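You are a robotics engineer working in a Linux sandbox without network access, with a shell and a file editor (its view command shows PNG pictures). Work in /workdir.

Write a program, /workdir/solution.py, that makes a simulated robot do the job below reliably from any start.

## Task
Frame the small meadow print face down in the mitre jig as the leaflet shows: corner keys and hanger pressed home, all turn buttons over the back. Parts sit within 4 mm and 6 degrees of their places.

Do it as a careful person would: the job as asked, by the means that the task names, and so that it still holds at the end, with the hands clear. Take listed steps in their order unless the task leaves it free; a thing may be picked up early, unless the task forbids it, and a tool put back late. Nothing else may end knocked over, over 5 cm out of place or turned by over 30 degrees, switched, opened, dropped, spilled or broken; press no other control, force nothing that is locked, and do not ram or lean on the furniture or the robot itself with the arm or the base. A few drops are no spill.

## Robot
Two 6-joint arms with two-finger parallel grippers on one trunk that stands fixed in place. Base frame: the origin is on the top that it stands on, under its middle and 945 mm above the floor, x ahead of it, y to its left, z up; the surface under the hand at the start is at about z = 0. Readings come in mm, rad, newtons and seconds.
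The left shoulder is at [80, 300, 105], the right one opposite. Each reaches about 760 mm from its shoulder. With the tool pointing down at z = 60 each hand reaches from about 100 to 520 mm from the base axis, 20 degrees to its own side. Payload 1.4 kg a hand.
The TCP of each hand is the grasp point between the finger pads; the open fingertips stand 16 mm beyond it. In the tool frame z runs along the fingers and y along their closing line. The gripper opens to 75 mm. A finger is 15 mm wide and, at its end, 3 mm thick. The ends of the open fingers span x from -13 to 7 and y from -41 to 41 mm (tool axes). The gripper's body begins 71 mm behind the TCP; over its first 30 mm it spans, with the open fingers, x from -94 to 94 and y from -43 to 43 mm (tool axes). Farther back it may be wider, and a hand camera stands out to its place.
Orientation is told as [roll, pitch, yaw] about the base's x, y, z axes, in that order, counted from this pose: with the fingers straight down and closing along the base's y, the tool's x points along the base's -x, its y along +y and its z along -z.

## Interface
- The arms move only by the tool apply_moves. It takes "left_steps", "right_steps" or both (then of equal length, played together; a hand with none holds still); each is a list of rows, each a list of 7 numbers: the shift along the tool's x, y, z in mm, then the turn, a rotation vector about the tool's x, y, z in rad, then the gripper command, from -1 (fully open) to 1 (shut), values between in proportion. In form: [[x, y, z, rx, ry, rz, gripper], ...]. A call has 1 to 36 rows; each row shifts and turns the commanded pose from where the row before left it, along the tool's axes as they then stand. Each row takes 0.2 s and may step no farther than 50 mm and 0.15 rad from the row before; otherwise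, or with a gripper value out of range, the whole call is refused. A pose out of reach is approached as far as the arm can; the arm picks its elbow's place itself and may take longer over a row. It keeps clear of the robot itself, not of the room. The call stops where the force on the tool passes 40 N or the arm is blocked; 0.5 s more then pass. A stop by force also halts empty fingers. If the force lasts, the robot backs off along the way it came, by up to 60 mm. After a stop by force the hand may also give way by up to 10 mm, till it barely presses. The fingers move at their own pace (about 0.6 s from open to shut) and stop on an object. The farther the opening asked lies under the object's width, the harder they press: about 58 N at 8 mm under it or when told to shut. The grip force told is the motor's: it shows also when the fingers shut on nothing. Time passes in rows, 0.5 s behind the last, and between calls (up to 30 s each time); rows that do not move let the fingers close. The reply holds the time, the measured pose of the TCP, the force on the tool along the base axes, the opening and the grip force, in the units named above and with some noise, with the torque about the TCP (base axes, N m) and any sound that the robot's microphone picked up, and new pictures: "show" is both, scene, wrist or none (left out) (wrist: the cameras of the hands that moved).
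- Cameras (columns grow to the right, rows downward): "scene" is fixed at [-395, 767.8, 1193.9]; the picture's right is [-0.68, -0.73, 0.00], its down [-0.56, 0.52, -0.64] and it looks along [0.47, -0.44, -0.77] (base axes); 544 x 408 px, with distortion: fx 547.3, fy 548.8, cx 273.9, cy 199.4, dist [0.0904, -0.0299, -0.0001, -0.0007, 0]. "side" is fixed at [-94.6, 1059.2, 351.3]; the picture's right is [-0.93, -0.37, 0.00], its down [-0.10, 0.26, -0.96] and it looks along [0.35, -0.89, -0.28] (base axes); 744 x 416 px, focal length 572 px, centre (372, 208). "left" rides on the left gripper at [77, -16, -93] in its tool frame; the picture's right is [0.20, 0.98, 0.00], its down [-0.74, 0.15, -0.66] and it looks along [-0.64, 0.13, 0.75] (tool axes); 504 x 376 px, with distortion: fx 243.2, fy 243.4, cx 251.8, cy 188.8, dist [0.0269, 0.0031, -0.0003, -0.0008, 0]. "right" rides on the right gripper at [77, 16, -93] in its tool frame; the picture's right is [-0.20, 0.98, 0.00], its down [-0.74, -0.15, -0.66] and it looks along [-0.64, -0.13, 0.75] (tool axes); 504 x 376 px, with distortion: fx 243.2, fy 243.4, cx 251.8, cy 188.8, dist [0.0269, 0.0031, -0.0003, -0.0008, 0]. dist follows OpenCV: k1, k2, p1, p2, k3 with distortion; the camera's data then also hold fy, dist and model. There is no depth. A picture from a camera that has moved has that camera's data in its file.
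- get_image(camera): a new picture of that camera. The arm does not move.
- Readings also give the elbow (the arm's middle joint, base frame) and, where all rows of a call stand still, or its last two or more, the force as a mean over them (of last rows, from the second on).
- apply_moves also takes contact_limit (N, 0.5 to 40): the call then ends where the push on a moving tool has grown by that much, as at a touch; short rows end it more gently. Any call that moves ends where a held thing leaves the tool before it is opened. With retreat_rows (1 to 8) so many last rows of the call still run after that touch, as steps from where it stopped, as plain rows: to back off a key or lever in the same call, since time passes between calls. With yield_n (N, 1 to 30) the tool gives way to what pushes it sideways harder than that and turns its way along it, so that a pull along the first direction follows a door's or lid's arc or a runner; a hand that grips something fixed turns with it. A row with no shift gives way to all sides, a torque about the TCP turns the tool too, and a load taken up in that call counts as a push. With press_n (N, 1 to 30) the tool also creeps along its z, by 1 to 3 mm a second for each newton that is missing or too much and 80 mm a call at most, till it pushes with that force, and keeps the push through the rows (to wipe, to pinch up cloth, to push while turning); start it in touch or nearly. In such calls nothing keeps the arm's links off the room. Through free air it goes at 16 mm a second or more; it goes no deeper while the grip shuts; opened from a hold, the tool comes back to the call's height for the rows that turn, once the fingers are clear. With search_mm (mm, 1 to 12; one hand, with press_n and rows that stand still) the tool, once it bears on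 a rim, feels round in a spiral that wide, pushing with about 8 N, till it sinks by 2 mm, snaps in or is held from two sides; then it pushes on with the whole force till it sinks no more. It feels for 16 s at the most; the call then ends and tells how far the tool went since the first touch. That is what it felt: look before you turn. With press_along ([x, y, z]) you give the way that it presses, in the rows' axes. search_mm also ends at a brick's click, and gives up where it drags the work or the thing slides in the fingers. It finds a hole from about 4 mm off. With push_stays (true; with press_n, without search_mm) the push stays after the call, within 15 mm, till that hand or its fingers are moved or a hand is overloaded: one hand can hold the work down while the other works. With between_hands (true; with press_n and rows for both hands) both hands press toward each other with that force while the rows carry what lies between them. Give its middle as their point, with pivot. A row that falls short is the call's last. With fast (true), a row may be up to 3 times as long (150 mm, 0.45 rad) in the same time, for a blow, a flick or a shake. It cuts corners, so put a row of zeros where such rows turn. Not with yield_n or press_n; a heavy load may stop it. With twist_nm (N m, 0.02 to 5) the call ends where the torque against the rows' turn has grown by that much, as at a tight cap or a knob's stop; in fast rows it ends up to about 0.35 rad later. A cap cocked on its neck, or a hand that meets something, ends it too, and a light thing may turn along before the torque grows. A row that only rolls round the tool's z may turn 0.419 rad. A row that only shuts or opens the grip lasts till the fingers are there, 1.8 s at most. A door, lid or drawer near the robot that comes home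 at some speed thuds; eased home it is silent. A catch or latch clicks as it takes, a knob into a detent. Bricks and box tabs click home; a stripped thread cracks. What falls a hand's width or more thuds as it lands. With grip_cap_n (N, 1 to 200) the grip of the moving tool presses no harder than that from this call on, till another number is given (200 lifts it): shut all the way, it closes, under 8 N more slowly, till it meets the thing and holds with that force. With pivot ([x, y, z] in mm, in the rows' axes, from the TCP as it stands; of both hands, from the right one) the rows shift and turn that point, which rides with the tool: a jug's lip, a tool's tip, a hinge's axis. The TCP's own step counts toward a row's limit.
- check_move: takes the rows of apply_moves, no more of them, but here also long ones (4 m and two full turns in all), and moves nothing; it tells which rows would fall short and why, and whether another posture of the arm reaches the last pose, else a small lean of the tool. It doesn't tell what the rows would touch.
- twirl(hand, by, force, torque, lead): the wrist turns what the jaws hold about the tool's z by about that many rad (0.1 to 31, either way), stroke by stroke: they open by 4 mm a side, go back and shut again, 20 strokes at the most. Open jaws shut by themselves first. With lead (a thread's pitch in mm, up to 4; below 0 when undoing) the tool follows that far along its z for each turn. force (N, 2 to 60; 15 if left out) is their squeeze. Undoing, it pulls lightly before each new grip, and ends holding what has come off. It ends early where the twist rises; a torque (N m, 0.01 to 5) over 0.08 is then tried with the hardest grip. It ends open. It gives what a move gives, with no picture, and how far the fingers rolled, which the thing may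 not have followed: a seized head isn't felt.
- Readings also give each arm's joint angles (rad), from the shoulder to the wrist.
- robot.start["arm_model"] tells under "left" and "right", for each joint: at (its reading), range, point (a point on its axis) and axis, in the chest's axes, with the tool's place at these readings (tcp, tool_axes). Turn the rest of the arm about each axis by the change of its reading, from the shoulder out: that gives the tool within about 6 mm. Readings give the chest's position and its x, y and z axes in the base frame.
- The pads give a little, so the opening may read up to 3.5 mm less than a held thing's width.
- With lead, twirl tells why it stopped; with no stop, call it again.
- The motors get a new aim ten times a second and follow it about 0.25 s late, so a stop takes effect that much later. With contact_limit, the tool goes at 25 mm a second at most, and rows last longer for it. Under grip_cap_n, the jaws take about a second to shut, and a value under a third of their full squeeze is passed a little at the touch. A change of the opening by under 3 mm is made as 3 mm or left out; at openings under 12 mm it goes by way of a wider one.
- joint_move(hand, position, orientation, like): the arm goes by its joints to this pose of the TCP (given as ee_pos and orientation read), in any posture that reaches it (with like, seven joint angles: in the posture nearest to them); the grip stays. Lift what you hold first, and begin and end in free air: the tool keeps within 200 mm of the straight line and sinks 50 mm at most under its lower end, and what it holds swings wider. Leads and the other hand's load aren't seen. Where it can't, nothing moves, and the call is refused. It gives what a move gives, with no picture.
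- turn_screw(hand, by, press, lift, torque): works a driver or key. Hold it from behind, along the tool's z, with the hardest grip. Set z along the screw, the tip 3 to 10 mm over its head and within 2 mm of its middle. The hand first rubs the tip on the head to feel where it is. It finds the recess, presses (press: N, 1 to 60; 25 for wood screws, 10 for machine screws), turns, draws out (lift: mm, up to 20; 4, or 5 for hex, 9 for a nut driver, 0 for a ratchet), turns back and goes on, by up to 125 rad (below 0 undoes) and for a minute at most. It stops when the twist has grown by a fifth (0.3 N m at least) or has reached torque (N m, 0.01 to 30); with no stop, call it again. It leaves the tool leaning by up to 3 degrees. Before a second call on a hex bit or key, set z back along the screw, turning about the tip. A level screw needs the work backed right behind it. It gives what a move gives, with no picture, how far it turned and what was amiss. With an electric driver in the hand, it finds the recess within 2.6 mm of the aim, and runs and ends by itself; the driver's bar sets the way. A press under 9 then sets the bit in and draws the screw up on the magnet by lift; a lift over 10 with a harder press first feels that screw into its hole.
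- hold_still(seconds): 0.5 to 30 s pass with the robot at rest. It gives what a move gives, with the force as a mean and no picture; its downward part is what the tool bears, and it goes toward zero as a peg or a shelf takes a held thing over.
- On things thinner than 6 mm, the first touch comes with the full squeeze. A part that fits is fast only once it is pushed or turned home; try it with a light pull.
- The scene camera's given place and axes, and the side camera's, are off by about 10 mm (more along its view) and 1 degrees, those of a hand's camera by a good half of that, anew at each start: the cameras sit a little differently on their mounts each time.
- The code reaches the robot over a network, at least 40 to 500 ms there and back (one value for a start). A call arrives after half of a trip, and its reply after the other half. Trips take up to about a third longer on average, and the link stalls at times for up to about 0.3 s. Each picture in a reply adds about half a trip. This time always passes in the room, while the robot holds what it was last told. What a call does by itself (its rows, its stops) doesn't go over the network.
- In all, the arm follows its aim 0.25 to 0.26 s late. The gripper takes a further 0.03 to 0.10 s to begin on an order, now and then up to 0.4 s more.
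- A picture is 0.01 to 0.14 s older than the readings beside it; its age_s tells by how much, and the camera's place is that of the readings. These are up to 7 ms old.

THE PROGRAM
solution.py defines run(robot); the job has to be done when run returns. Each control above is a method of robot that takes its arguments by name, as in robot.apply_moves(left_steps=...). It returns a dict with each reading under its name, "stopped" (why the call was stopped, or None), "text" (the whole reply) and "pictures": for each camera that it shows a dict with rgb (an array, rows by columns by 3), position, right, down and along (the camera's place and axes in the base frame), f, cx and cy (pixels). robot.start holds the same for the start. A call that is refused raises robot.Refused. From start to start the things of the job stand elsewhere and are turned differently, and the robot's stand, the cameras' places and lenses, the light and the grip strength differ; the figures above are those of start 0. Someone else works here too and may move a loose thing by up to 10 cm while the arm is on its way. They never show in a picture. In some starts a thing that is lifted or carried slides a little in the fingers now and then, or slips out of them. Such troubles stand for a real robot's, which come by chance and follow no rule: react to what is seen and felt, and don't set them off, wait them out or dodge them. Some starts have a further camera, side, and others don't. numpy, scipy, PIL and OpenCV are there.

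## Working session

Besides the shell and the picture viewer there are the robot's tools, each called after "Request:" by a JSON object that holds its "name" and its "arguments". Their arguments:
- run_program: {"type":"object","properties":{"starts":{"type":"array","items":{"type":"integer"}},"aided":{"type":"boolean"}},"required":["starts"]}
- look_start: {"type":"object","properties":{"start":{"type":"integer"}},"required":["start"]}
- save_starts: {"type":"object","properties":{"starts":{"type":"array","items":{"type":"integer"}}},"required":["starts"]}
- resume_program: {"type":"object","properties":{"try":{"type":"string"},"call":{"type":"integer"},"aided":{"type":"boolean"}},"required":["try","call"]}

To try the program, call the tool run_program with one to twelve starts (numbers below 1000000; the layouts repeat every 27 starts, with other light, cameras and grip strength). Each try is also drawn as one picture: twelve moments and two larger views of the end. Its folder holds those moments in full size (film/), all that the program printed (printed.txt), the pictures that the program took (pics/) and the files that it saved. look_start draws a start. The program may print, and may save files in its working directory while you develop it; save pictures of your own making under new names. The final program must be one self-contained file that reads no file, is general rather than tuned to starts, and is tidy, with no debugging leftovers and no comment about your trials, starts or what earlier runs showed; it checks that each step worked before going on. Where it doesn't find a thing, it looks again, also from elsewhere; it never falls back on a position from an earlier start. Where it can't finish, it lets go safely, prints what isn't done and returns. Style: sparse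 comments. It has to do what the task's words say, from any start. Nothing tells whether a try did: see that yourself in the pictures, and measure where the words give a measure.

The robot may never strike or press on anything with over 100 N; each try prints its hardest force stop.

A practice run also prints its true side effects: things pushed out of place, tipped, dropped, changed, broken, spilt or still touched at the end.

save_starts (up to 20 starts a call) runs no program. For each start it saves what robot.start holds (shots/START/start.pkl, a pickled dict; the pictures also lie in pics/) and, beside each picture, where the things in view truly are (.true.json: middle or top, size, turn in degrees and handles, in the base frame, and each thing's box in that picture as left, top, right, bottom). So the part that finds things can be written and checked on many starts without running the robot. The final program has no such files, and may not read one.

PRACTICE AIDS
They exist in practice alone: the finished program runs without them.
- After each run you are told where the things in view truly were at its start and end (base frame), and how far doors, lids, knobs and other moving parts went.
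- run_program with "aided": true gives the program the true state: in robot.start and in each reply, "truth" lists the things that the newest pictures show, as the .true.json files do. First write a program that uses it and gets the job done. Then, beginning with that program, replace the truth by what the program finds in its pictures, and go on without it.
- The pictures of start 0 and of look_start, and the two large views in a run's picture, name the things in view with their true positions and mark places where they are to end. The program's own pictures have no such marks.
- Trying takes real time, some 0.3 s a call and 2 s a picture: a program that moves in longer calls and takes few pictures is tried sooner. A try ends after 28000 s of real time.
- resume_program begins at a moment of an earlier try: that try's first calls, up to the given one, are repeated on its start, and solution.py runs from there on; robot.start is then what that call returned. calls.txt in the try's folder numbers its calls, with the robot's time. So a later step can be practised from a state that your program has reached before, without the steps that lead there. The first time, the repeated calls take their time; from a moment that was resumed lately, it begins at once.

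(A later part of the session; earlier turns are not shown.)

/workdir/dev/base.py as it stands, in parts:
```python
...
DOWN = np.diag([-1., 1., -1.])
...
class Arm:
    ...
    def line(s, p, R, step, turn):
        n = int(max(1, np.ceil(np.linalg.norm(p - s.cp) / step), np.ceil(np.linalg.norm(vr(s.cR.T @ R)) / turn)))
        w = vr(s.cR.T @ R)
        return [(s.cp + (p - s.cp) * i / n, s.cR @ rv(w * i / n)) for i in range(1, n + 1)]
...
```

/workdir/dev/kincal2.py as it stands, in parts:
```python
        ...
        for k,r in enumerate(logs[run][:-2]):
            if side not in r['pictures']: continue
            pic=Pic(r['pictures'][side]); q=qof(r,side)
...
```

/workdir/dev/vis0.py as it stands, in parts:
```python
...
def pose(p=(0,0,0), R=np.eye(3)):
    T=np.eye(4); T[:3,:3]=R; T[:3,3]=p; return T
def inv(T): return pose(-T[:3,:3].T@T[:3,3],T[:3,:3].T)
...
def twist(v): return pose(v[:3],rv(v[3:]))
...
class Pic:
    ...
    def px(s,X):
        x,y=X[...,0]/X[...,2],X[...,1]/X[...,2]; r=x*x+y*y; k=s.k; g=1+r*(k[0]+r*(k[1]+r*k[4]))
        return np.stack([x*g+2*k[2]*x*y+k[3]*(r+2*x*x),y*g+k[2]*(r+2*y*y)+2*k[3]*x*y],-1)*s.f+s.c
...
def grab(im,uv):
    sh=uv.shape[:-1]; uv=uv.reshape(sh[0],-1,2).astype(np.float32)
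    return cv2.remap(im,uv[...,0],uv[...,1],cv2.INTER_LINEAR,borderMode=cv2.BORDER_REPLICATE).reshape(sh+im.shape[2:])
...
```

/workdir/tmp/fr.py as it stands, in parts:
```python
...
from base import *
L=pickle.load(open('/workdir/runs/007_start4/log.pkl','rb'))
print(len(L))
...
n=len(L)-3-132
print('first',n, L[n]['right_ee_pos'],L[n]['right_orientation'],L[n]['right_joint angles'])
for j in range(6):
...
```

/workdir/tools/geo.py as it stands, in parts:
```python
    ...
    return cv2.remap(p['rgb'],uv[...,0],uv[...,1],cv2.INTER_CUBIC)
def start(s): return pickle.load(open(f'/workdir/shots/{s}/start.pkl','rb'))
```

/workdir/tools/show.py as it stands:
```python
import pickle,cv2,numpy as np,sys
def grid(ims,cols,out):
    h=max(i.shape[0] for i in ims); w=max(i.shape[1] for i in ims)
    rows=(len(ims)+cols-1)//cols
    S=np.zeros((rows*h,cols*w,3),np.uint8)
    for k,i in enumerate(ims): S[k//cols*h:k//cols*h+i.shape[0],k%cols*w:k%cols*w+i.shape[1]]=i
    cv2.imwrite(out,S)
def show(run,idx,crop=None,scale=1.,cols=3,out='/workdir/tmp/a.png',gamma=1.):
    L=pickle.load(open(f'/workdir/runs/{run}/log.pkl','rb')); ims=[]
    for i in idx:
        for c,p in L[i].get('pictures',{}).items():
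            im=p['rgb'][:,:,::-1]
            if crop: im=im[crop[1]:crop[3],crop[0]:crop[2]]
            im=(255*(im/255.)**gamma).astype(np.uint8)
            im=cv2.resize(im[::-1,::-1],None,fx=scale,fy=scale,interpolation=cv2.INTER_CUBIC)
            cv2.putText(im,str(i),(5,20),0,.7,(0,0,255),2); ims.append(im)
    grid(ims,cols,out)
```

View /workdir/tmp/a.png

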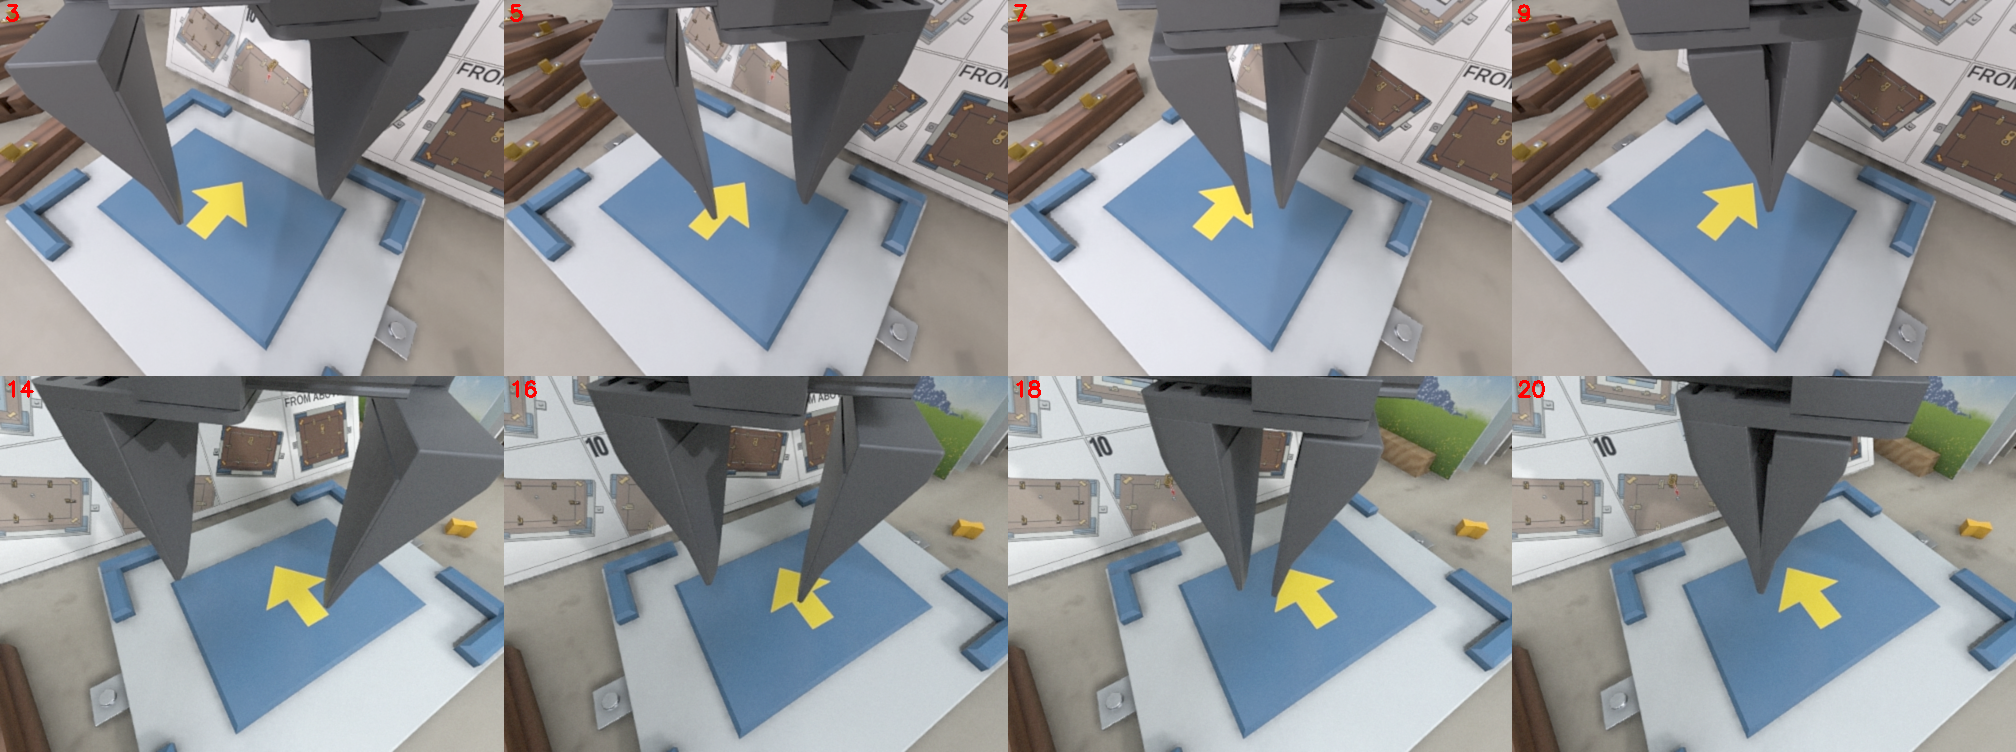

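View /workdir/tmp/b.png

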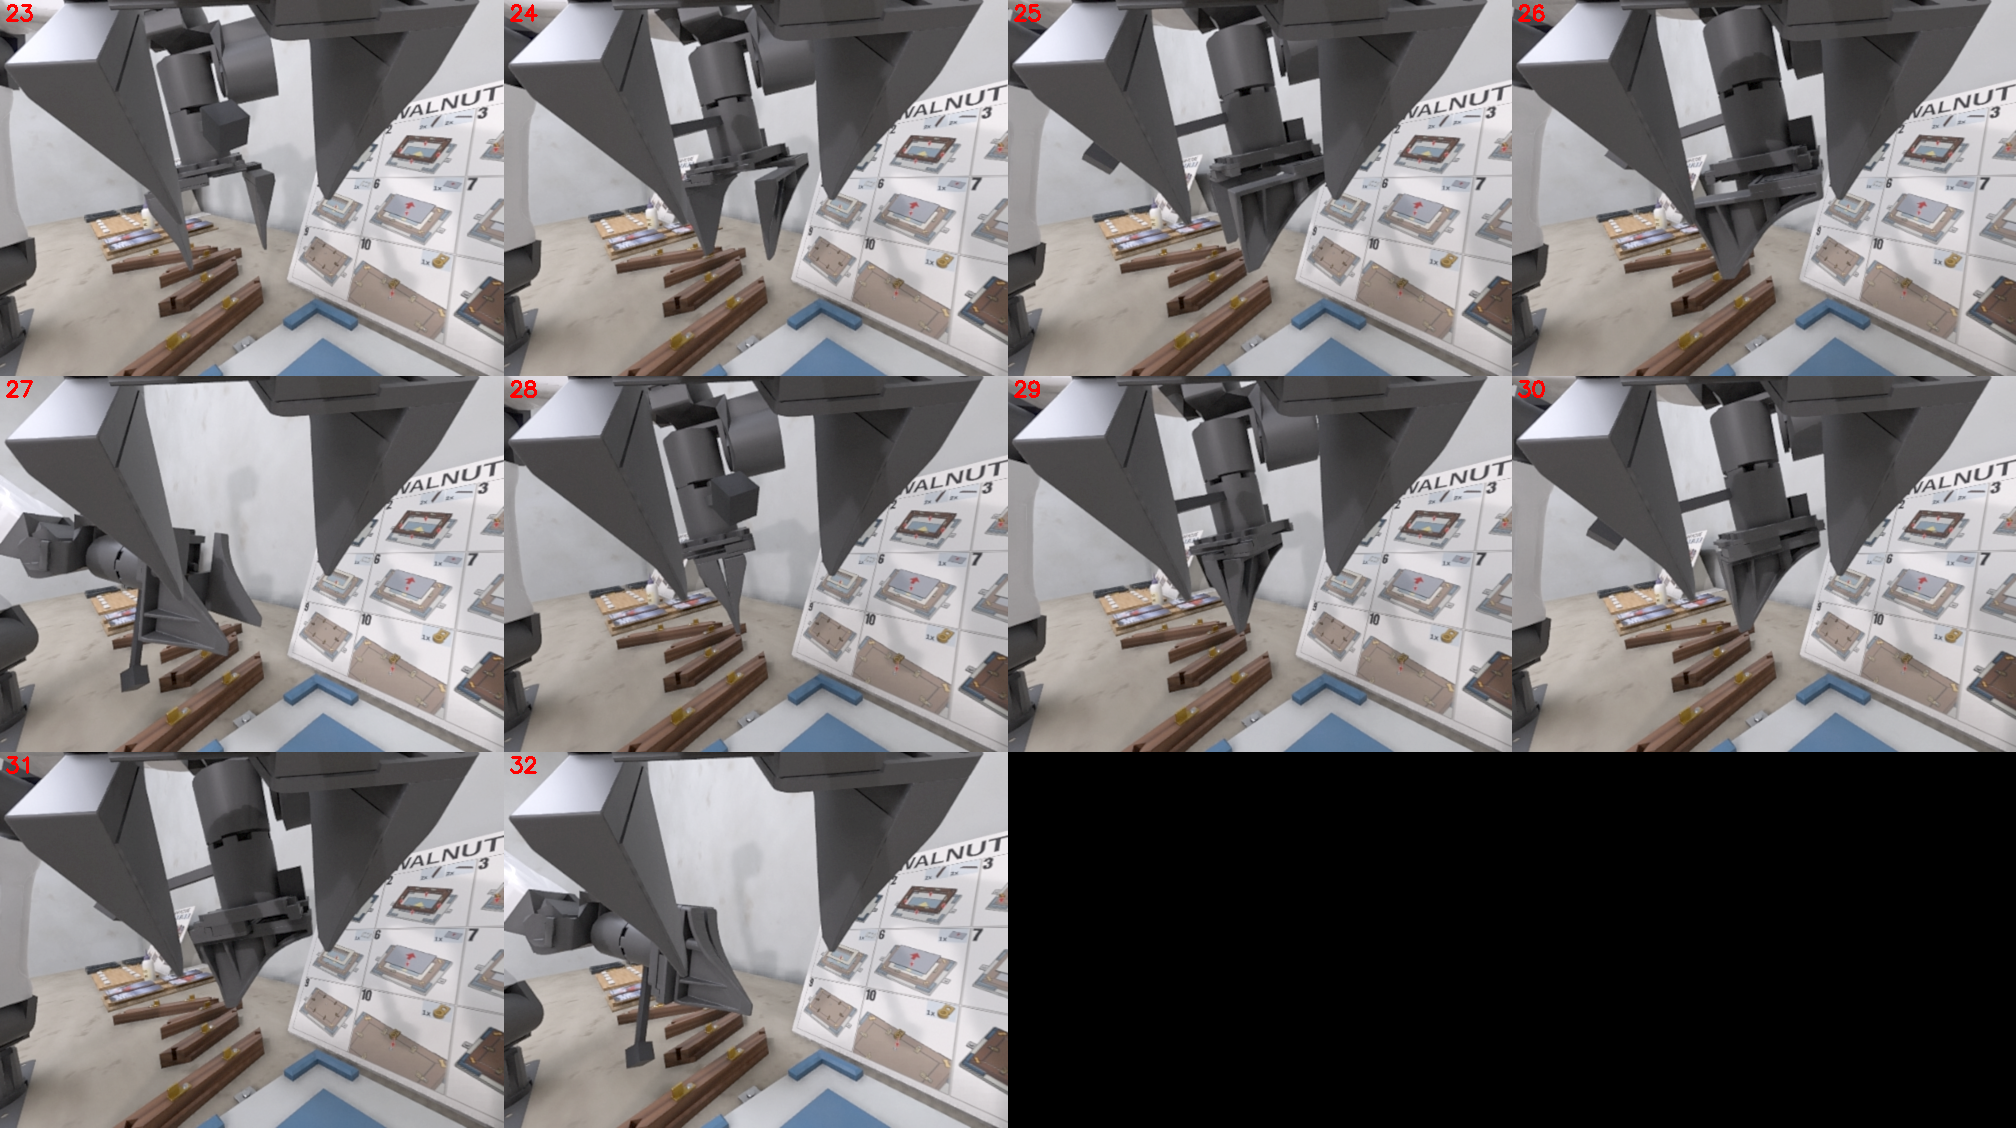

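```bash
cd /workdir && cat dev/kincal2.py | head -30; python - <<'E'
import sys; sys.path[:0]=['tools']
from show import *
L=pickle.load(open('/workdir/runs/007_start4/log.pkl','rb'))
ims=[]
for i in (3,6):
    im=L[i]['pictures']['right']['rgb'][140:376,:,::-1]
    im=(255*(im/255.)**.55).astype(np.uint8); im=cv2.resize(im,None,fx=3.6,fy=3.6,interpolation=cv2.INTER_CUBIC)
    for u in range(0,504,50): cv2.putText(im,str(u),(int((u+.5)*3.6),14),0,.45,(0,0,255),1); cv2.line(im,(int((u+.5)*3.6),0),(int((u+.5)*3.6),8),(0,0,255))
    for v in range(150,376,25): cv2.putText(im,str(v),(10,int((v-140+.5)*3.6)),0,.45,(0,0,255),1); cv2.line(im,(0,int((v-140+.5)*3.6)),(8,int((v-140+.5)*3.6)),(0,0,255))
    ims.append(im)
grid(ims,1,'tmp/a.png')
import json,glob
for s in range(27):
    if s==22: continue
    st=pickle.load(open(f'shots/{s}/start.pkl','rb')); t=json.load(open(f'shots/{s}/pics/000_scene.true.json'))
    print(s,st['chest position'],sorted(set(x['foot_top_z'][0] for x in t if 'foot_top_z' in x)),st['left_ee_pos'],st['right_ee_pos'])
E
```

```text
import sys; sys.path[:0]=['/workdir/dev','/workdir/tools']
from kincal import *
import jigcal
def fk2(s,q,geo):
    az,q2,q4,q5,q6,q7=q
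    T=pose([60,300*s,105])@twist(geo[0])@pose(R=rv([0,0,az]))@pose([20,0,0])@twist(geo[1])@pose(R=rv([0,q2,0]))@pose([0,0,L1])@twist(geo[2])@pose(R=rv([0,q4-BEND,0]))@pose([0,0,L2])@twist(geo[3])@pose(R=rv([0,q5+BEND-np.pi,0]))@pose([0,0,-74])@twist(geo[4])@pose(R=rv([q6,0,0])@DOWN)@twist(geo[5])@pose(R=rv([0,0,q7]))@pose([44,0,166.3])
    return T
def fit2(run,side,feats,gs,J0,show=True):
    s=1 if side=='left' else -1; d=D[run,side]; nf=len(feats)
    m0=d[0]['mount'].copy(); m0[:3,3]=np.mean([e['mount'][:3,3] for e in d],0)
    sig=np.r_[30,30,5,.03,[6]*3,[.02]*3,np.concatenate([np.ones(6)*f[1] for f in feats]),np.ravel(gs)]+1e-7
    def model(x,e):
        y=x*sig; dq=sum(y[10+6*j:16+6*j]*f[0](e) for j,f in enumerate(feats))
        return inv(fk2(s,e['q']+dq,y[-36:].reshape(6,6))@m0@twist(y[4:10]))@pose(J0+y[:3],rv([0,0,y[3]]))
    def res(x):
        out=[]
        for e in d:
            E=model(x,e)@inv(e['T']); c=e['T'][:3,3]; out.append(np.r_[app(E,c)-c,np.degrees(vr(E[:3,:3]))*4])
        return np.ravel(out)/.3
    x,r,H=gn(res,np.zeros(len(sig)),4,np.ones(len(sig)),5); r=r.reshape(-1,6)*.3; y=x*sig
    print(run,side,len(r),'J',J0+y[:3],np.degrees(y[3]).round(2),'rms mm',r[:,:3].std(0),'deg',r[:,3:].std(0)/4,'med',np.median(abs(r),0))
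    if show:
        print('    mount',y[4:7],np.degrees(y[7:10]),'| deg:',*np.degrees(y[10:-36]).reshape(-1,6))
        if np.any(gs): print('    geo',*(y[-36:].reshape(6,6)*[1,1,1,57.3,57.3,57.3]))
    return lambda e:model(x,e)
J0s={'006_start4':np.array([290,-80,12.]),'006_start31':np.array([290,-80,12.]),'006_start3':np.array([295,130,12.])}
F=[(lambda e:1,.04),(lambda e:e['g'],.003),(lambda e:np.sign(e['dq']),.003)]
if __name__=='__main__':
    model=jigcal.jig(P); new={}
    for (run,side) in sorted(D):
0 [0.2, -0.0, 104.9] [] [392.5, 295.4, 123.7] [305.6, -295.6, 130.0]
1 [-0.0, 0.0, 105.2] [] [398.0, 294.9, 125.8] [191.2, -626.7, 128.3]
2 [0.1, 0.1, 105.0] [] [398.7, 294.5, 125.9] [192.3, -530.4, 120.1]
3 [0.0, 0.0, 104.9] [] [394.2, 294.6, 125.1] [280.5, -449.6, 125.4]
4 [-0.1, -0.0, 105.0] [] [398.9, 294.7, 112.6] [161.7, -544.7, 128.3]
5 [0.1, 0.1, 104.9] [] [397.1, 294.9, 115.5] [187.3, -618.1, 121.9]
6 [0.2, -0.0, 104.9] [] [397.7, 295.0, 125.6] [186.5, -622.1, 124.6]
7 [-0.0, -0.1, 104.8] [] [398.3, 294.9, 125.9] [282.4, -444.3, 129.7]
8 [-0.1, -0.1, 105.1] [] [399.1, 294.6, 118.2] [173.0, -530.3, 122.4]
9 [0.1, 0.1, 105.0] [] [397.8, 294.3, 126.2] [204.9, -617.6, 129.9]
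10 [0.0, 0.0, 104.9] [] [394.0, 294.9, 127.0] [396.1, -295.1, 132.1]
11 [-0.1, -0.0, 105.0] [] [397.6, 295.0, 114.2] [380.0, -405.3, 119.9]
12 [-0.1, 0.1, 105.0] [] [398.6, 294.8, 108.8] [306.7, -295.1, 125.9]
13 [0.0, 0.1, 105.1] [] [397.7, 294.3, 115.9] [191.5, -627.1, 126.0]
14 [-0.0, -0.1, 105.0] [] [397.3, 295.0, 128.5] [398.5, -292.9, 126.7]
15 [-0.0, -0.0, 105.0] [] [398.6, 294.4, 124.2] [194.1, -526.4, 121.2]
16 [-0.0, -0.1, 105.2] [] [398.1, 295.1, 125.3] [306.0, -295.7, 125.7]
17 [0.0, 0.1, 105.1] [] [399.3, 294.3, 110.7] [163.5, -542.4, 131.4]
18 [0.0, -0.0, 104.8] [] [177.1, 534.7, 124.6] [398.0, -294.0, 124.5]
19 [0.1, 0.0, 105.0] [] [398.5, 295.0, 114.6] [207.9, -519.3, 120.1]
20 [-0.0, -0.2, 105.0] [] [393.8, 294.9, 120.6] [204.5, -517.4, 120.8]
21 [0.0, -0.0, 105.0] [] [398.0, 295.3, 115.2] [195.1, -522.9, 123.2]
23 [0.2, -0.1, 104.8] [] [398.5, 294.4, 112.6] [398.5, -295.7, 127.3]
24 [-0.2, -0.1, 105.0] [] [397.8, 295.2, 126.2] [215.9, -514.1, 120.9]
25 [-0.1, 0.1, 105.0] [] [397.1, 295.0, 117.1] [185.4, -532.7, 125.1]
26 [0.0, -0.1, 105.0] [] [398.8, 293.9, 111.3] [306.5, -295.1, 125.7]
```

View /workdir/tmp/a.png

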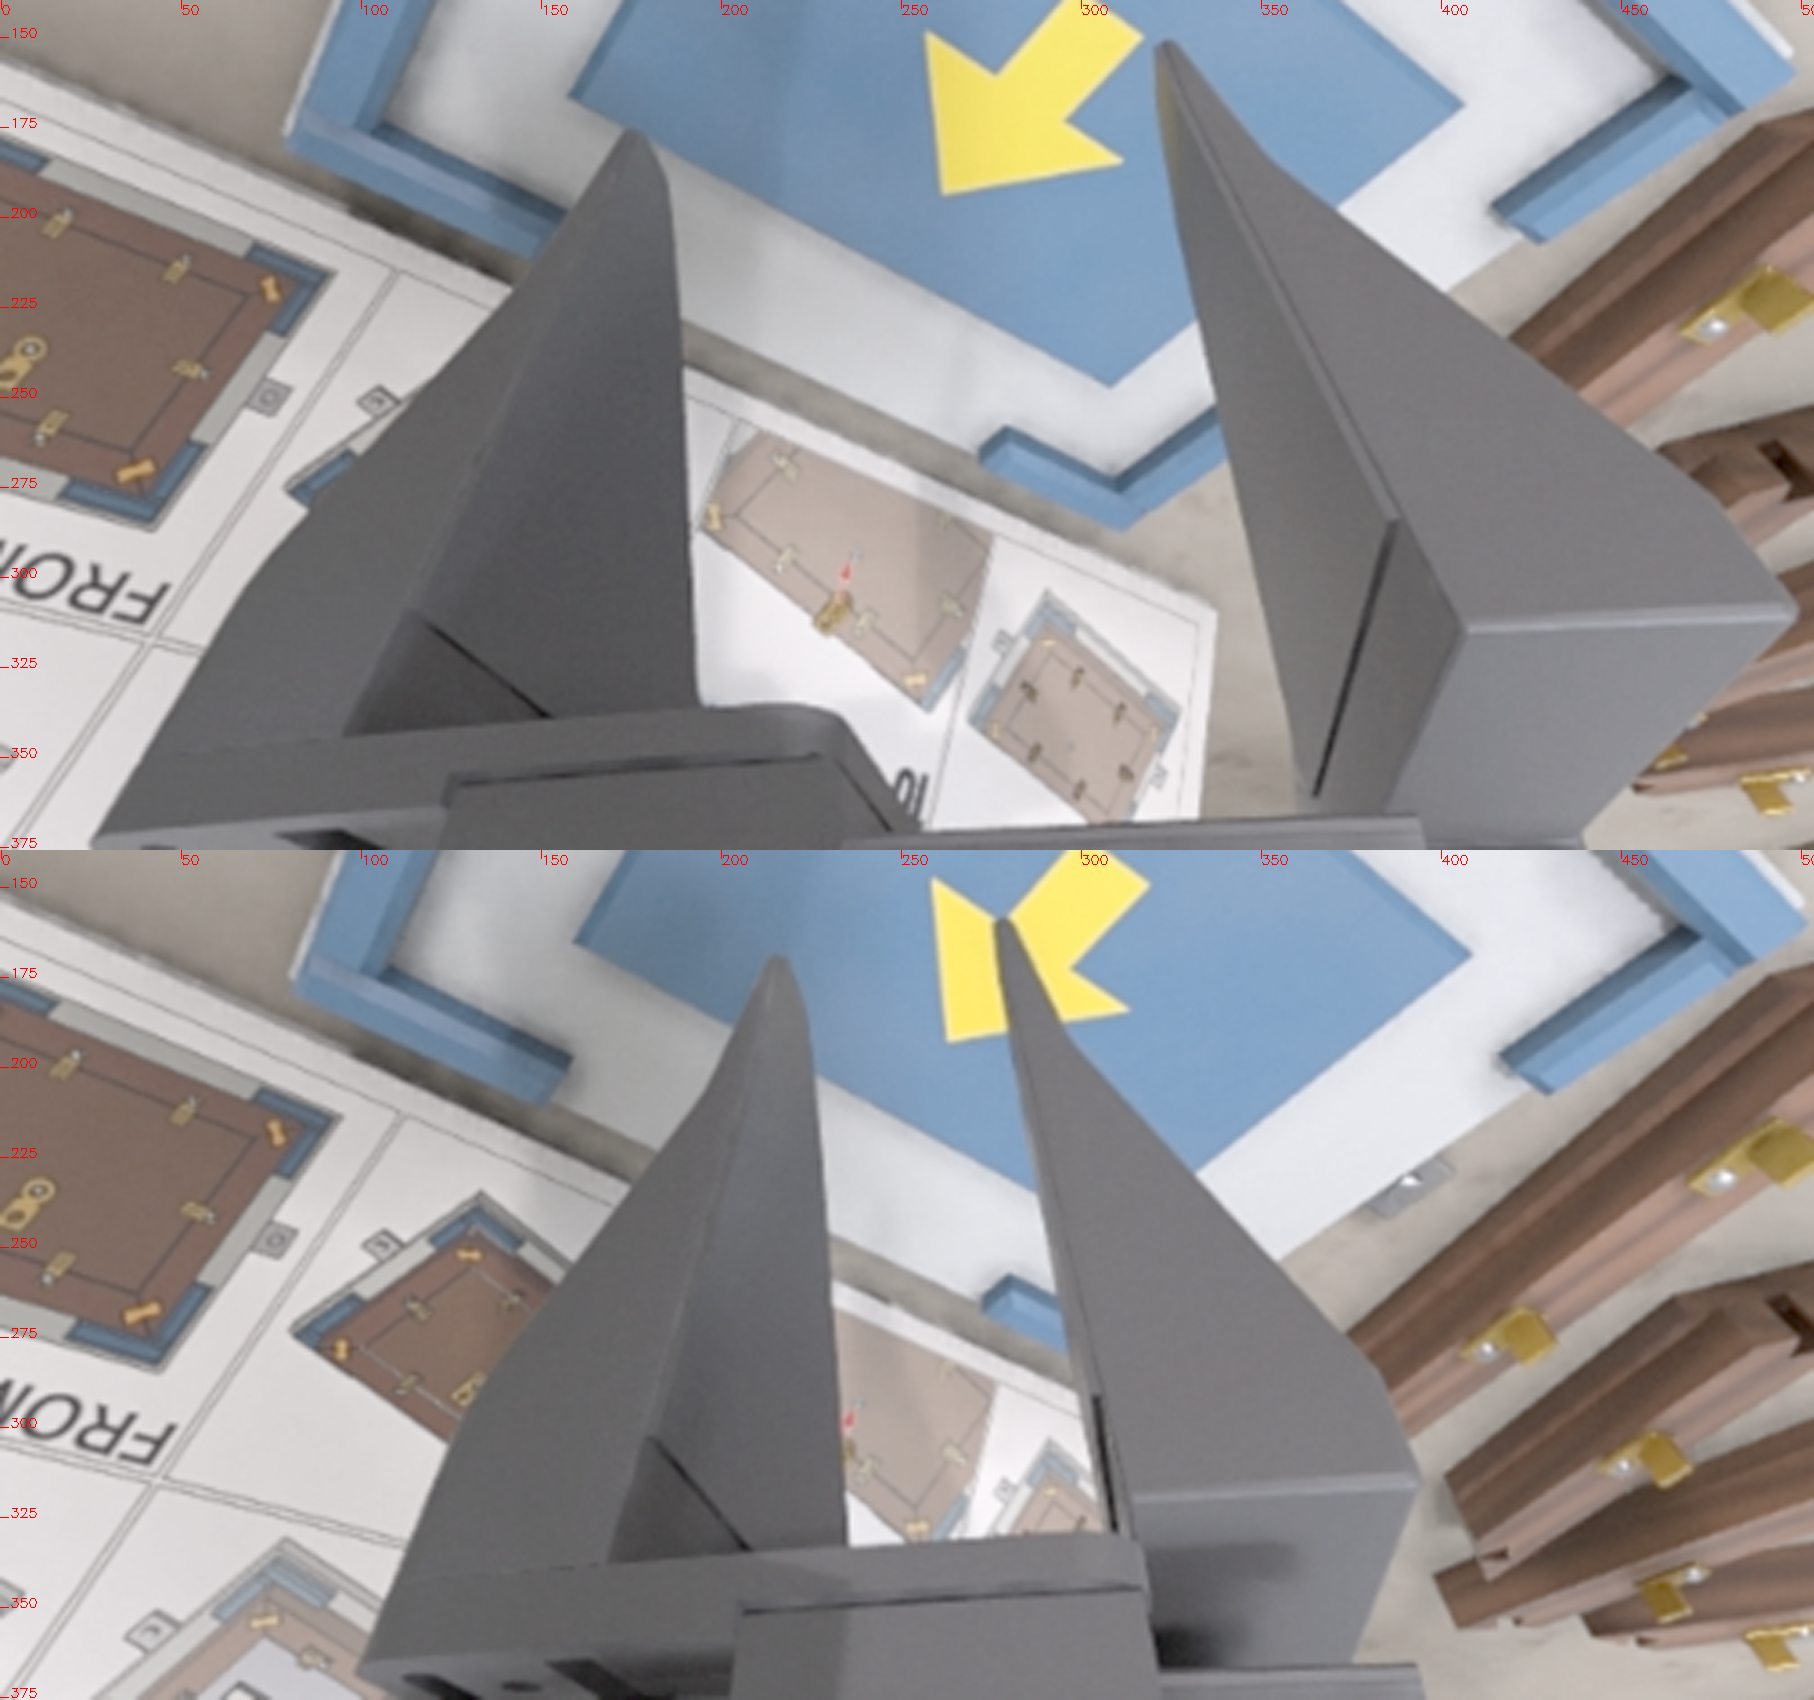

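```bash
cd /workdir && cat > tmp/fing.py <<'E'
import sys; sys.path[:0]=['/workdir/dev','/workdir/tools']
from vis0 import *
from base import DOWN
from show import grid
L=pickle.load(open('/workdir/runs/007_start4/log.pkl','rb'))
def nominal(s):
    a=np.array([-77,16*s,93.]); a/=np.linalg.norm(a)
    return a
M={}
for side,s,idx,t,w in (('right',-1,range(3,10),[1.04,-2.12,3.21],[.22,.19,-.74]),('left',1,range(14,21),[-.37,1.14,3.62],[.07,-.08,-.93])):
    ms=[]
    for r in L[:33]:
        if side in r.get('pictures',{}):
            T=pose(r[side+'_ee_pos'],Rot.from_euler('xyz',r[side+'_orientation']).as_matrix()@DOWN); ms.append(inv(T)@Pic(r['pictures'][side]).T)
    m=np.median(ms,0); print(side,m.round(4))
    m=pose([77,-16*s,-93],Rot.from_matrix(m[:3,:3]).as_matrix())@twist(np.r_[t,np.radians(w)]); M[side]=m
    ims=[]
    for i in idx:
        pic=Pic(L[i]['pictures'][side]); phi=np.radians(np.arange(25,95,.1)); psi=np.arange(-1.3,1.3,.002)
        D=np.stack(np.broadcast_arrays(-np.sin(phi)[:,None],-s*psi[None],np.cos(phi)[:,None]),-1)
        uv=pic.px(D@m[:3,:3]); ims.append(grab(pic.rgb,uv))
    pickle.dump(ims,open(f'/workdir/tmp/ep_{side}.pkl','wb'))
    grid([cv2.resize((255*(ims[k][:,:,::-1]/255)**.6).astype(np.uint8),None,fx=.7,fy=.7) for k in (0,3,5,6)],2,f'/workdir/tmp/{"a" if s<0 else "b"}.png')
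pickle.dump(M,open('/workdir/tmp/M4.pkl','wb'))
E
python tmp/fing.py
```

```text
right [[ -0.2   -0.74  -0.64  76.76]
 [  0.98  -0.15  -0.13  15.96]
 [  0.    -0.66   0.75 -93.37]
 [  0.     0.     0.     1.  ]]
left [[  0.2   -0.74  -0.64  76.26]
 [  0.98   0.15   0.13 -15.82]
 [  0.    -0.66   0.75 -93.13]
 [  0.     0.     0.     1.  ]]
```

View /workdir/tmp/a.png

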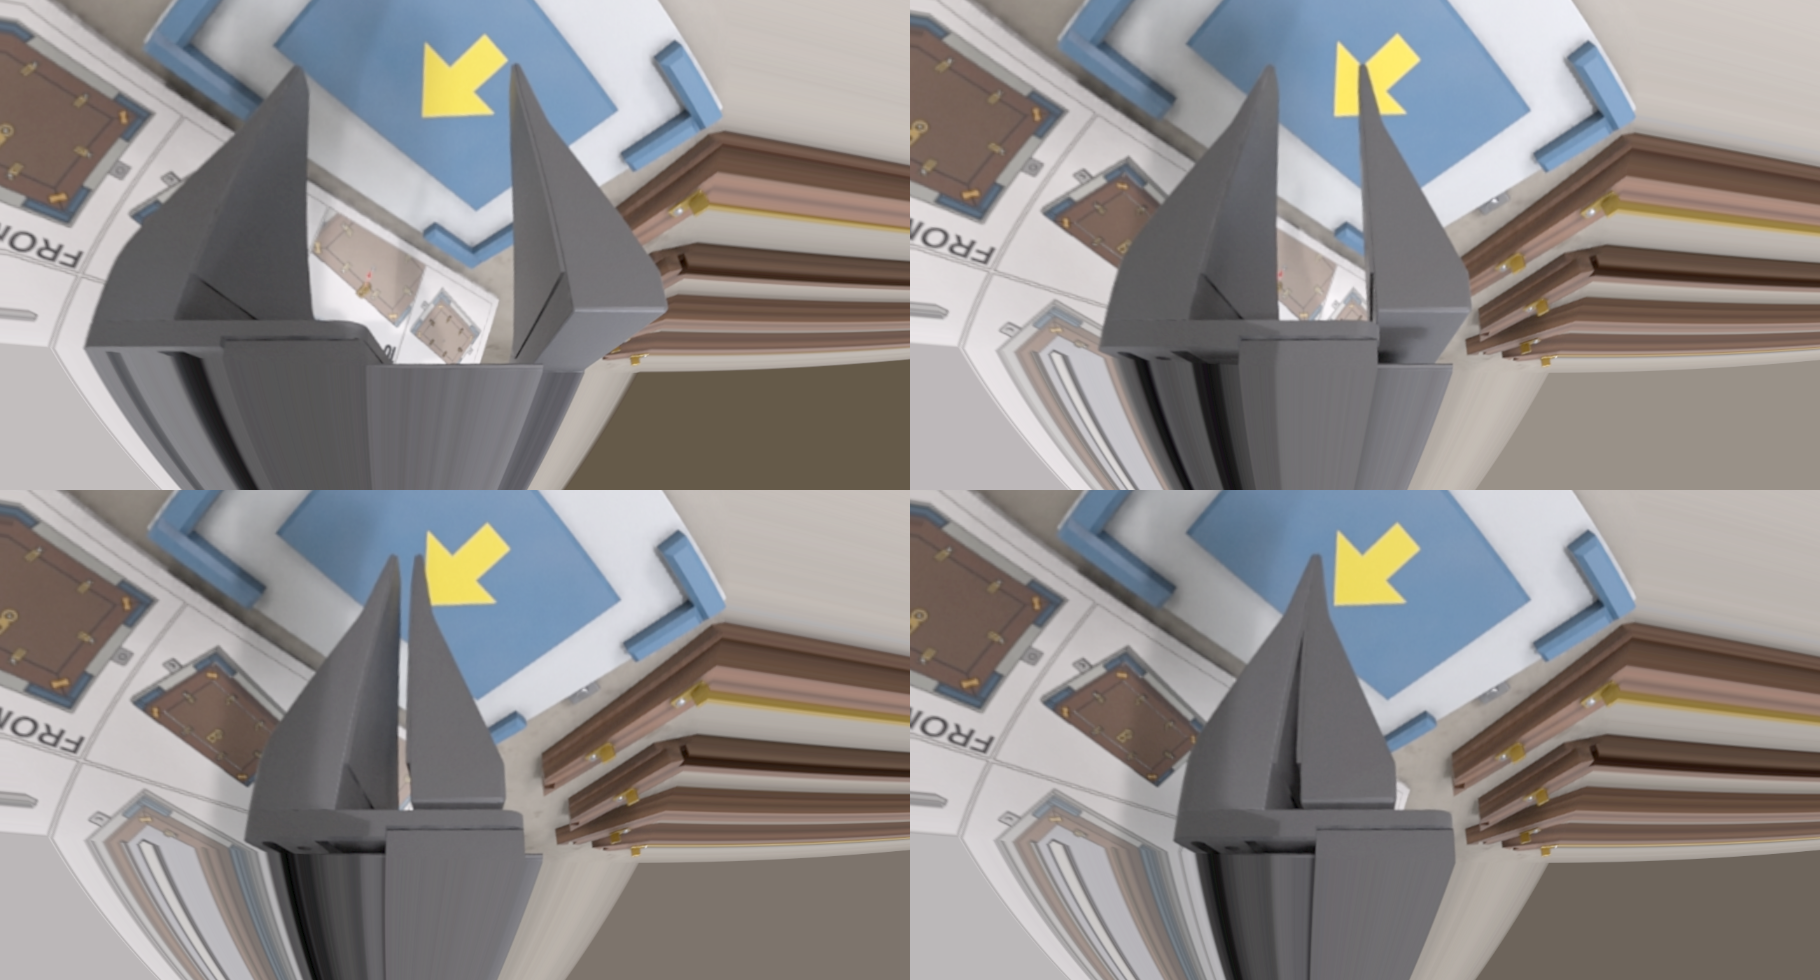

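```bash
cd /workdir && cat > tmp/fing2.py <<'E'
import sys; sys.path[:0]=['/workdir/dev','/workdir/tools']
from vis0 import *
M=pickle.load(open('/workdir/tmp/M4.pkl','rb'))
phi=np.radians(np.arange(25,95,.1)); psi=np.arange(-1.3,1.3,.002); op=np.array([75.2,60,44.8,30])
for side,s in (('right',-1),('left',1)):
    ims=pickle.load(open(f'/workdir/tmp/ep_{side}.pkl','rb'))[:4]; c=M[side][:3,3]*[1,-s,1]
    print(side,c)
    for row in list(range(88,130,5))+list(range(130,450,25)):
        E=[]
        for im,o in zip(ims,op):
            f=cv2.GaussianBlur(im.astype(np.float32),(0,0),1.)[row]; lg=np.log(f+4)
            m=(f.max(1)<105)&(abs(lg[:,0]-lg[:,2])<.2)&(abs(lg[:,1]-lg[:,2])<.2)
            g=np.linalg.norm(np.gradient(f,axis=0),axis=1)
            e=[]
            for y in (-o/2-2,o/2+2):
                rho=np.interp(row,[90,300,450],[133,95,75]); k=int((((y-c[1])/rho)+1.3)/.002)
                ks=np.nonzero(m)[0]
                if len(ks)==0: e+=[np.nan]*2; continue
                k=ks[abs(ks-k).argmin()]; a=b=k
                while a>6 and m[a-6:a].any(): a-=1
                while b<1290 and m[b+1:b+7].any(): b+=1
                for k in (a,b):
                    k=k-5+g[k-5:k+6].argmax(); d=.5*(g[k-1]-g[k+1])/(g[k-1]-2*g[k]+g[k+1]); e.append(-1.3+(k+d)*.002)
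            E.append(e)
        E=np.array(E); out=[]
        for j,sg in enumerate((-1,-1,1,1)):
            if np.isnan(E[:,j]).any(): out.append(''); continue
            A=np.c_[sg*op/2,np.ones(4)]; x,res=np.linalg.lstsq(A,E[:,j],rcond=None)[:2]; rho=1/x[0]
            out.append('%6.1f %5.1f %6.1f (%3.1f)'%(c[0]-rho*np.sin(phi[row]),x[1]*rho+c[1],c[2]+rho*np.cos(phi[row]),min(9.9,np.sqrt(res[0]/2)*rho)))
        print(row,' | '.join(out))
E
python tmp/fing2.py
```

```text
right [ 76.29  16.91 -89.19]
88 2321.4 2083.1 -3442.9 (-57.0) | -748.9 -640.1 1143.5 (3.5) |   66.5  -8.9  -74.5 (6.1) |   65.1  -8.8  -72.5 (7.0)
93 1346.3 1171.1 -1951.0 (-57.0) | -514.1 -429.2  776.3 (4.2) |   28.4 -10.9  -19.0 (9.9) |   18.6  -8.5   -4.6 (9.9)
98    5.1  -4.0   13.2 (0.1) |    3.7  -0.9   15.2 (0.1) |    3.7  -0.4   15.2 (0.2) |    5.7   2.7   12.4 (0.1)
103   23.0   2.9  -14.0 (9.9) |    2.3  -0.9   15.3 (0.1) |    2.9  -0.4   14.5 (0.2) |    5.8   3.1   10.4 (0.1)
108    9.6  -2.7    3.3 (2.6) |    0.9  -0.9   15.4 (0.1) |    1.7  -0.5   14.2 (0.2) |    5.9   3.4    8.5 (0.1)
113    7.4  -4.2    4.6 (1.6) |    0.5  -0.4   14.0 (0.1) |   -0.3  -0.7   15.0 (0.6) |    6.1   3.7    6.4 (0.1)
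118  -32.7 -40.7   56.5 (9.9) |  -14.8  -7.1   32.6 (1.7) |   -0.4  -0.6   13.3 (0.2) |    5.8   4.0    5.0 (0.0)
123   10.3  -9.8   -2.5 (9.9) |  -21.2  -9.3   38.8 (2.2) |   -2.0  -0.6   13.5 (0.2) |    5.8   4.3    3.3 (0.0)
128   17.8   0.2  -13.7 (3.1) |   -4.5  -0.7   15.0 (0.1) |   -2.9  -0.6   12.9 (0.3) |    5.9   4.6    1.5 (0.1)
130    3.1 -14.0    4.5 (9.9) |   -5.0  -0.7   14.9 (0.1) |   -3.3  -0.6   12.7 (0.3) |    5.9   4.7    1.0 (0.1)
155    9.8  -6.5  -11.4 (3.5) |   -9.9  -1.0   11.8 (0.2) |   -8.4  -0.4   10.0 (0.2) |    5.8   6.1   -6.6 (0.0)
180   13.4 -11.2  -21.7 (8.9) |  -13.6  -0.8    7.2 (0.1) |  -11.9  -0.4    5.3 (0.1) |    6.5   7.6  -14.3 (0.1)
205   -0.9 -17.9  -13.4 (3.9) |  -17.2  -0.7    2.7 (0.0) |  -17.4  -0.1    2.9 (0.1) |    6.6  10.2  -20.7 (0.1)
230    0.4 -18.2  -20.9 (0.4) |  -29.9  -4.3    6.4 (1.0) |  -21.7   0.2   -0.9 (0.1) |    6.5  12.6  -26.4 (0.1)
255    6.9 -16.4  -32.0 (2.0) | -150.8 -46.5   98.0 (6.0) |  -26.8   0.6   -4.2 (0.1) |    6.5  14.9  -31.7 (0.1)
280   -0.5 -23.6  -31.3 (0.5) |  -17.0   5.5  -18.9 (4.2) |  -27.9   0.6  -10.7 (0.0) |    6.7  16.9  -36.8 (0.0)
305    8.8 -17.3  -42.8 (0.1) |  -32.6  -1.5  -14.4 (0.1) |  -31.8   0.9  -14.9 (0.1) |    7.2  18.7  -41.7 (0.1)
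330    4.5 -22.5  -44.3 (0.3) |  -36.3  -1.6  -18.8 (0.0) |  -35.4   1.2  -19.4 (0.1) |    7.6  20.5  -46.2 (0.1)
355    2.5 -26.4  -47.4 (0.9) |  -39.8  -1.7  -23.5 (0.1) |  -39.2   1.4  -23.8 (0.0) |    6.4  22.6  -49.6 (0.3)
380   -0.4 -29.7  -50.1 (0.5) |  -44.1  -2.1  -27.9 (0.1) |  -32.2   0.1  -33.9 (1.0) |    7.8  24.2  -54.3 (1.0)
405    3.8 -25.4  -56.2 (0.0) |  -49.5  -2.8  -31.9 (0.1) |  -47.9   2.1  -32.6 (0.0) |    5.5  25.3  -56.9 (0.2)
430    3.5 -25.7  -59.8 (0.1) |  -54.2  -3.2  -36.5 (0.1) |  -52.3   2.5  -37.3 (0.1) |    6.9  24.7  -61.2 (0.1)
left [ 73.76  15.7  -91.02]
88    6.7  -2.5    9.1 (0.1) |    3.1   0.0   14.5 (0.1) |   -1.0   0.9   20.6 (0.7) |    4.6   3.9   12.3 (0.1)
93    5.8  -3.4    8.5 (0.1) |    2.2   0.4   13.9 (0.1) |    1.9   0.6   14.3 (0.1) |    4.4   4.2   10.7 (0.1)
98    6.6  -3.2    5.6 (0.1) |    0.6   0.2   14.2 (0.1) |    0.3   0.6   14.6 (0.1) |    4.6   4.5    8.4 (0.1)
103    5.7  -4.2    5.1 (0.3) |   -0.8   0.1   14.3 (0.2) |   -1.2   0.6   14.9 (0.1) |    4.4   4.8    6.9 (0.1)
108    6.2  -4.2    2.7 (0.2) |   -2.7  -0.2   15.0 (0.1) |   -2.7   0.6   15.1 (0.1) |    4.6   5.2    4.9 (0.1)
113    6.6  -4.2    0.4 (0.1) |   -3.6   0.2   14.2 (0.1) |   -3.6   0.5   14.2 (0.0) |    4.5   5.5    3.3 (0.0)
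118    5.0  -5.6    0.9 (0.1) |   -4.8   0.1   14.0 (0.1) |   -5.4   0.6   14.8 (0.1) |    4.5   5.8    1.5 (0.1)
123    9.3  -3.2   -6.4 (0.6) |   -5.7   0.2   13.3 (0.2) |   -6.4   0.5   14.2 (0.1) |    4.7   6.0   -0.4 (0.1)
128    6.6  -5.1   -4.5 (0.1) |   -6.4   0.3   12.3 (0.1) |   -7.3   0.6   13.5 (0.1) |    4.5   6.4   -1.8 (0.1)
130    6.3  -5.4   -4.6 (0.1) |   -6.7   0.2   12.0 (0.1) |   -7.8   0.6   13.3 (0.2) |    4.5   6.5   -2.3 (0.1)
155    7.1  -6.2  -13.0 (0.0) |  -12.6  -0.9   10.1 (0.1) |  -11.4   0.5    8.7 (0.1) |    5.1   7.7  -10.6 (0.1)
180   -3.2 -19.2   -8.5 (6.6) |  -14.0   0.3    3.1 (0.1) |  -15.3   0.4    4.5 (0.1) |    5.0   9.9  -17.3 (0.1)
205   18.0  -7.2  -36.2 (5.8) |  -28.7  -4.0    9.6 (1.1) |  -19.4   0.5    0.5 (0.0) |    5.1  12.5  -23.6 (0.0)
230   -4.8 -31.5  -20.3 (9.9) | -202.6 -63.8  157.8 (7.1) |   -0.7  -3.4  -23.9 (2.3) |    4.8  15.0  -29.0 (0.1)
255  -11.0 -37.2  -21.1 (9.9) |  -14.4   8.8  -18.4 (5.1) |  -26.8   0.9   -8.1 (0.1) |    4.8  17.1  -34.2 (0.1)
280  -38.4 -64.8   -6.5 (4.4) | -141.1 -38.5   70.9 (5.2) |  -29.8   1.1  -13.0 (0.1) |    5.0  19.2  -39.2 (0.1)
305   -3.3 -30.7  -38.1 (0.1) | -165.8 -44.6   73.6 (5.6) |   10.9  -6.4  -47.8 (3.4) |    4.1  21.5  -43.1 (0.0)
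330    6.7 -21.5  -49.1 (0.1) |  -82.1 -15.7    6.4 (1.8) |  -17.6  -1.8  -34.0 (1.9) |    4.8  22.9  -47.9 (0.1)
355    6.5 -22.7  -53.0 (0.5) |   -6.1  15.6  -45.9 (5.6) |  -41.4   1.8  -25.9 (0.1) |    4.7  24.6  -52.0 (0.1)
380    6.1 -23.2  -56.5 (0.4) |  -44.8  -1.8  -30.6 (0.0) |  -40.2   1.2  -33.0 (0.6) |    1.3  28.8  -54.1 (2.3)
405    5.4 -23.6  -59.9 (0.1) |  -49.5  -2.3  -34.8 (0.1) |  -39.9   0.6  -39.2 (0.4) |   10.3  23.6  -62.1 (0.7)
430    5.5 -23.6  -63.4 (0.1) |  -53.9  -2.6  -39.5 (0.2) |  -49.0   1.8  -41.4 (0.5) | 1512.5 -560.1 -672.3 (-131.8)
```

```bash
cd /workdir && python - <<'E'
import sys; sys.path[:0]=['tools']
from show import *
ims=[]
for s in range(30):
    if s==22: continue
    st=pickle.load(open(f'shots/{s}/start.pkl','rb'))
    for c in ('left','right'):
        im=cv2.resize(st['pictures'][c]['rgb'][::-1,::-1,::-1],None,fx=.48,fy=.48,interpolation=cv2.INTER_AREA); cv2.putText(im,str(s),(3,14),0,.5,(0,255,255),1); ims.append(im)
grid(ims,8,'tmp/a.png')
E
```

```text
(no output)
```

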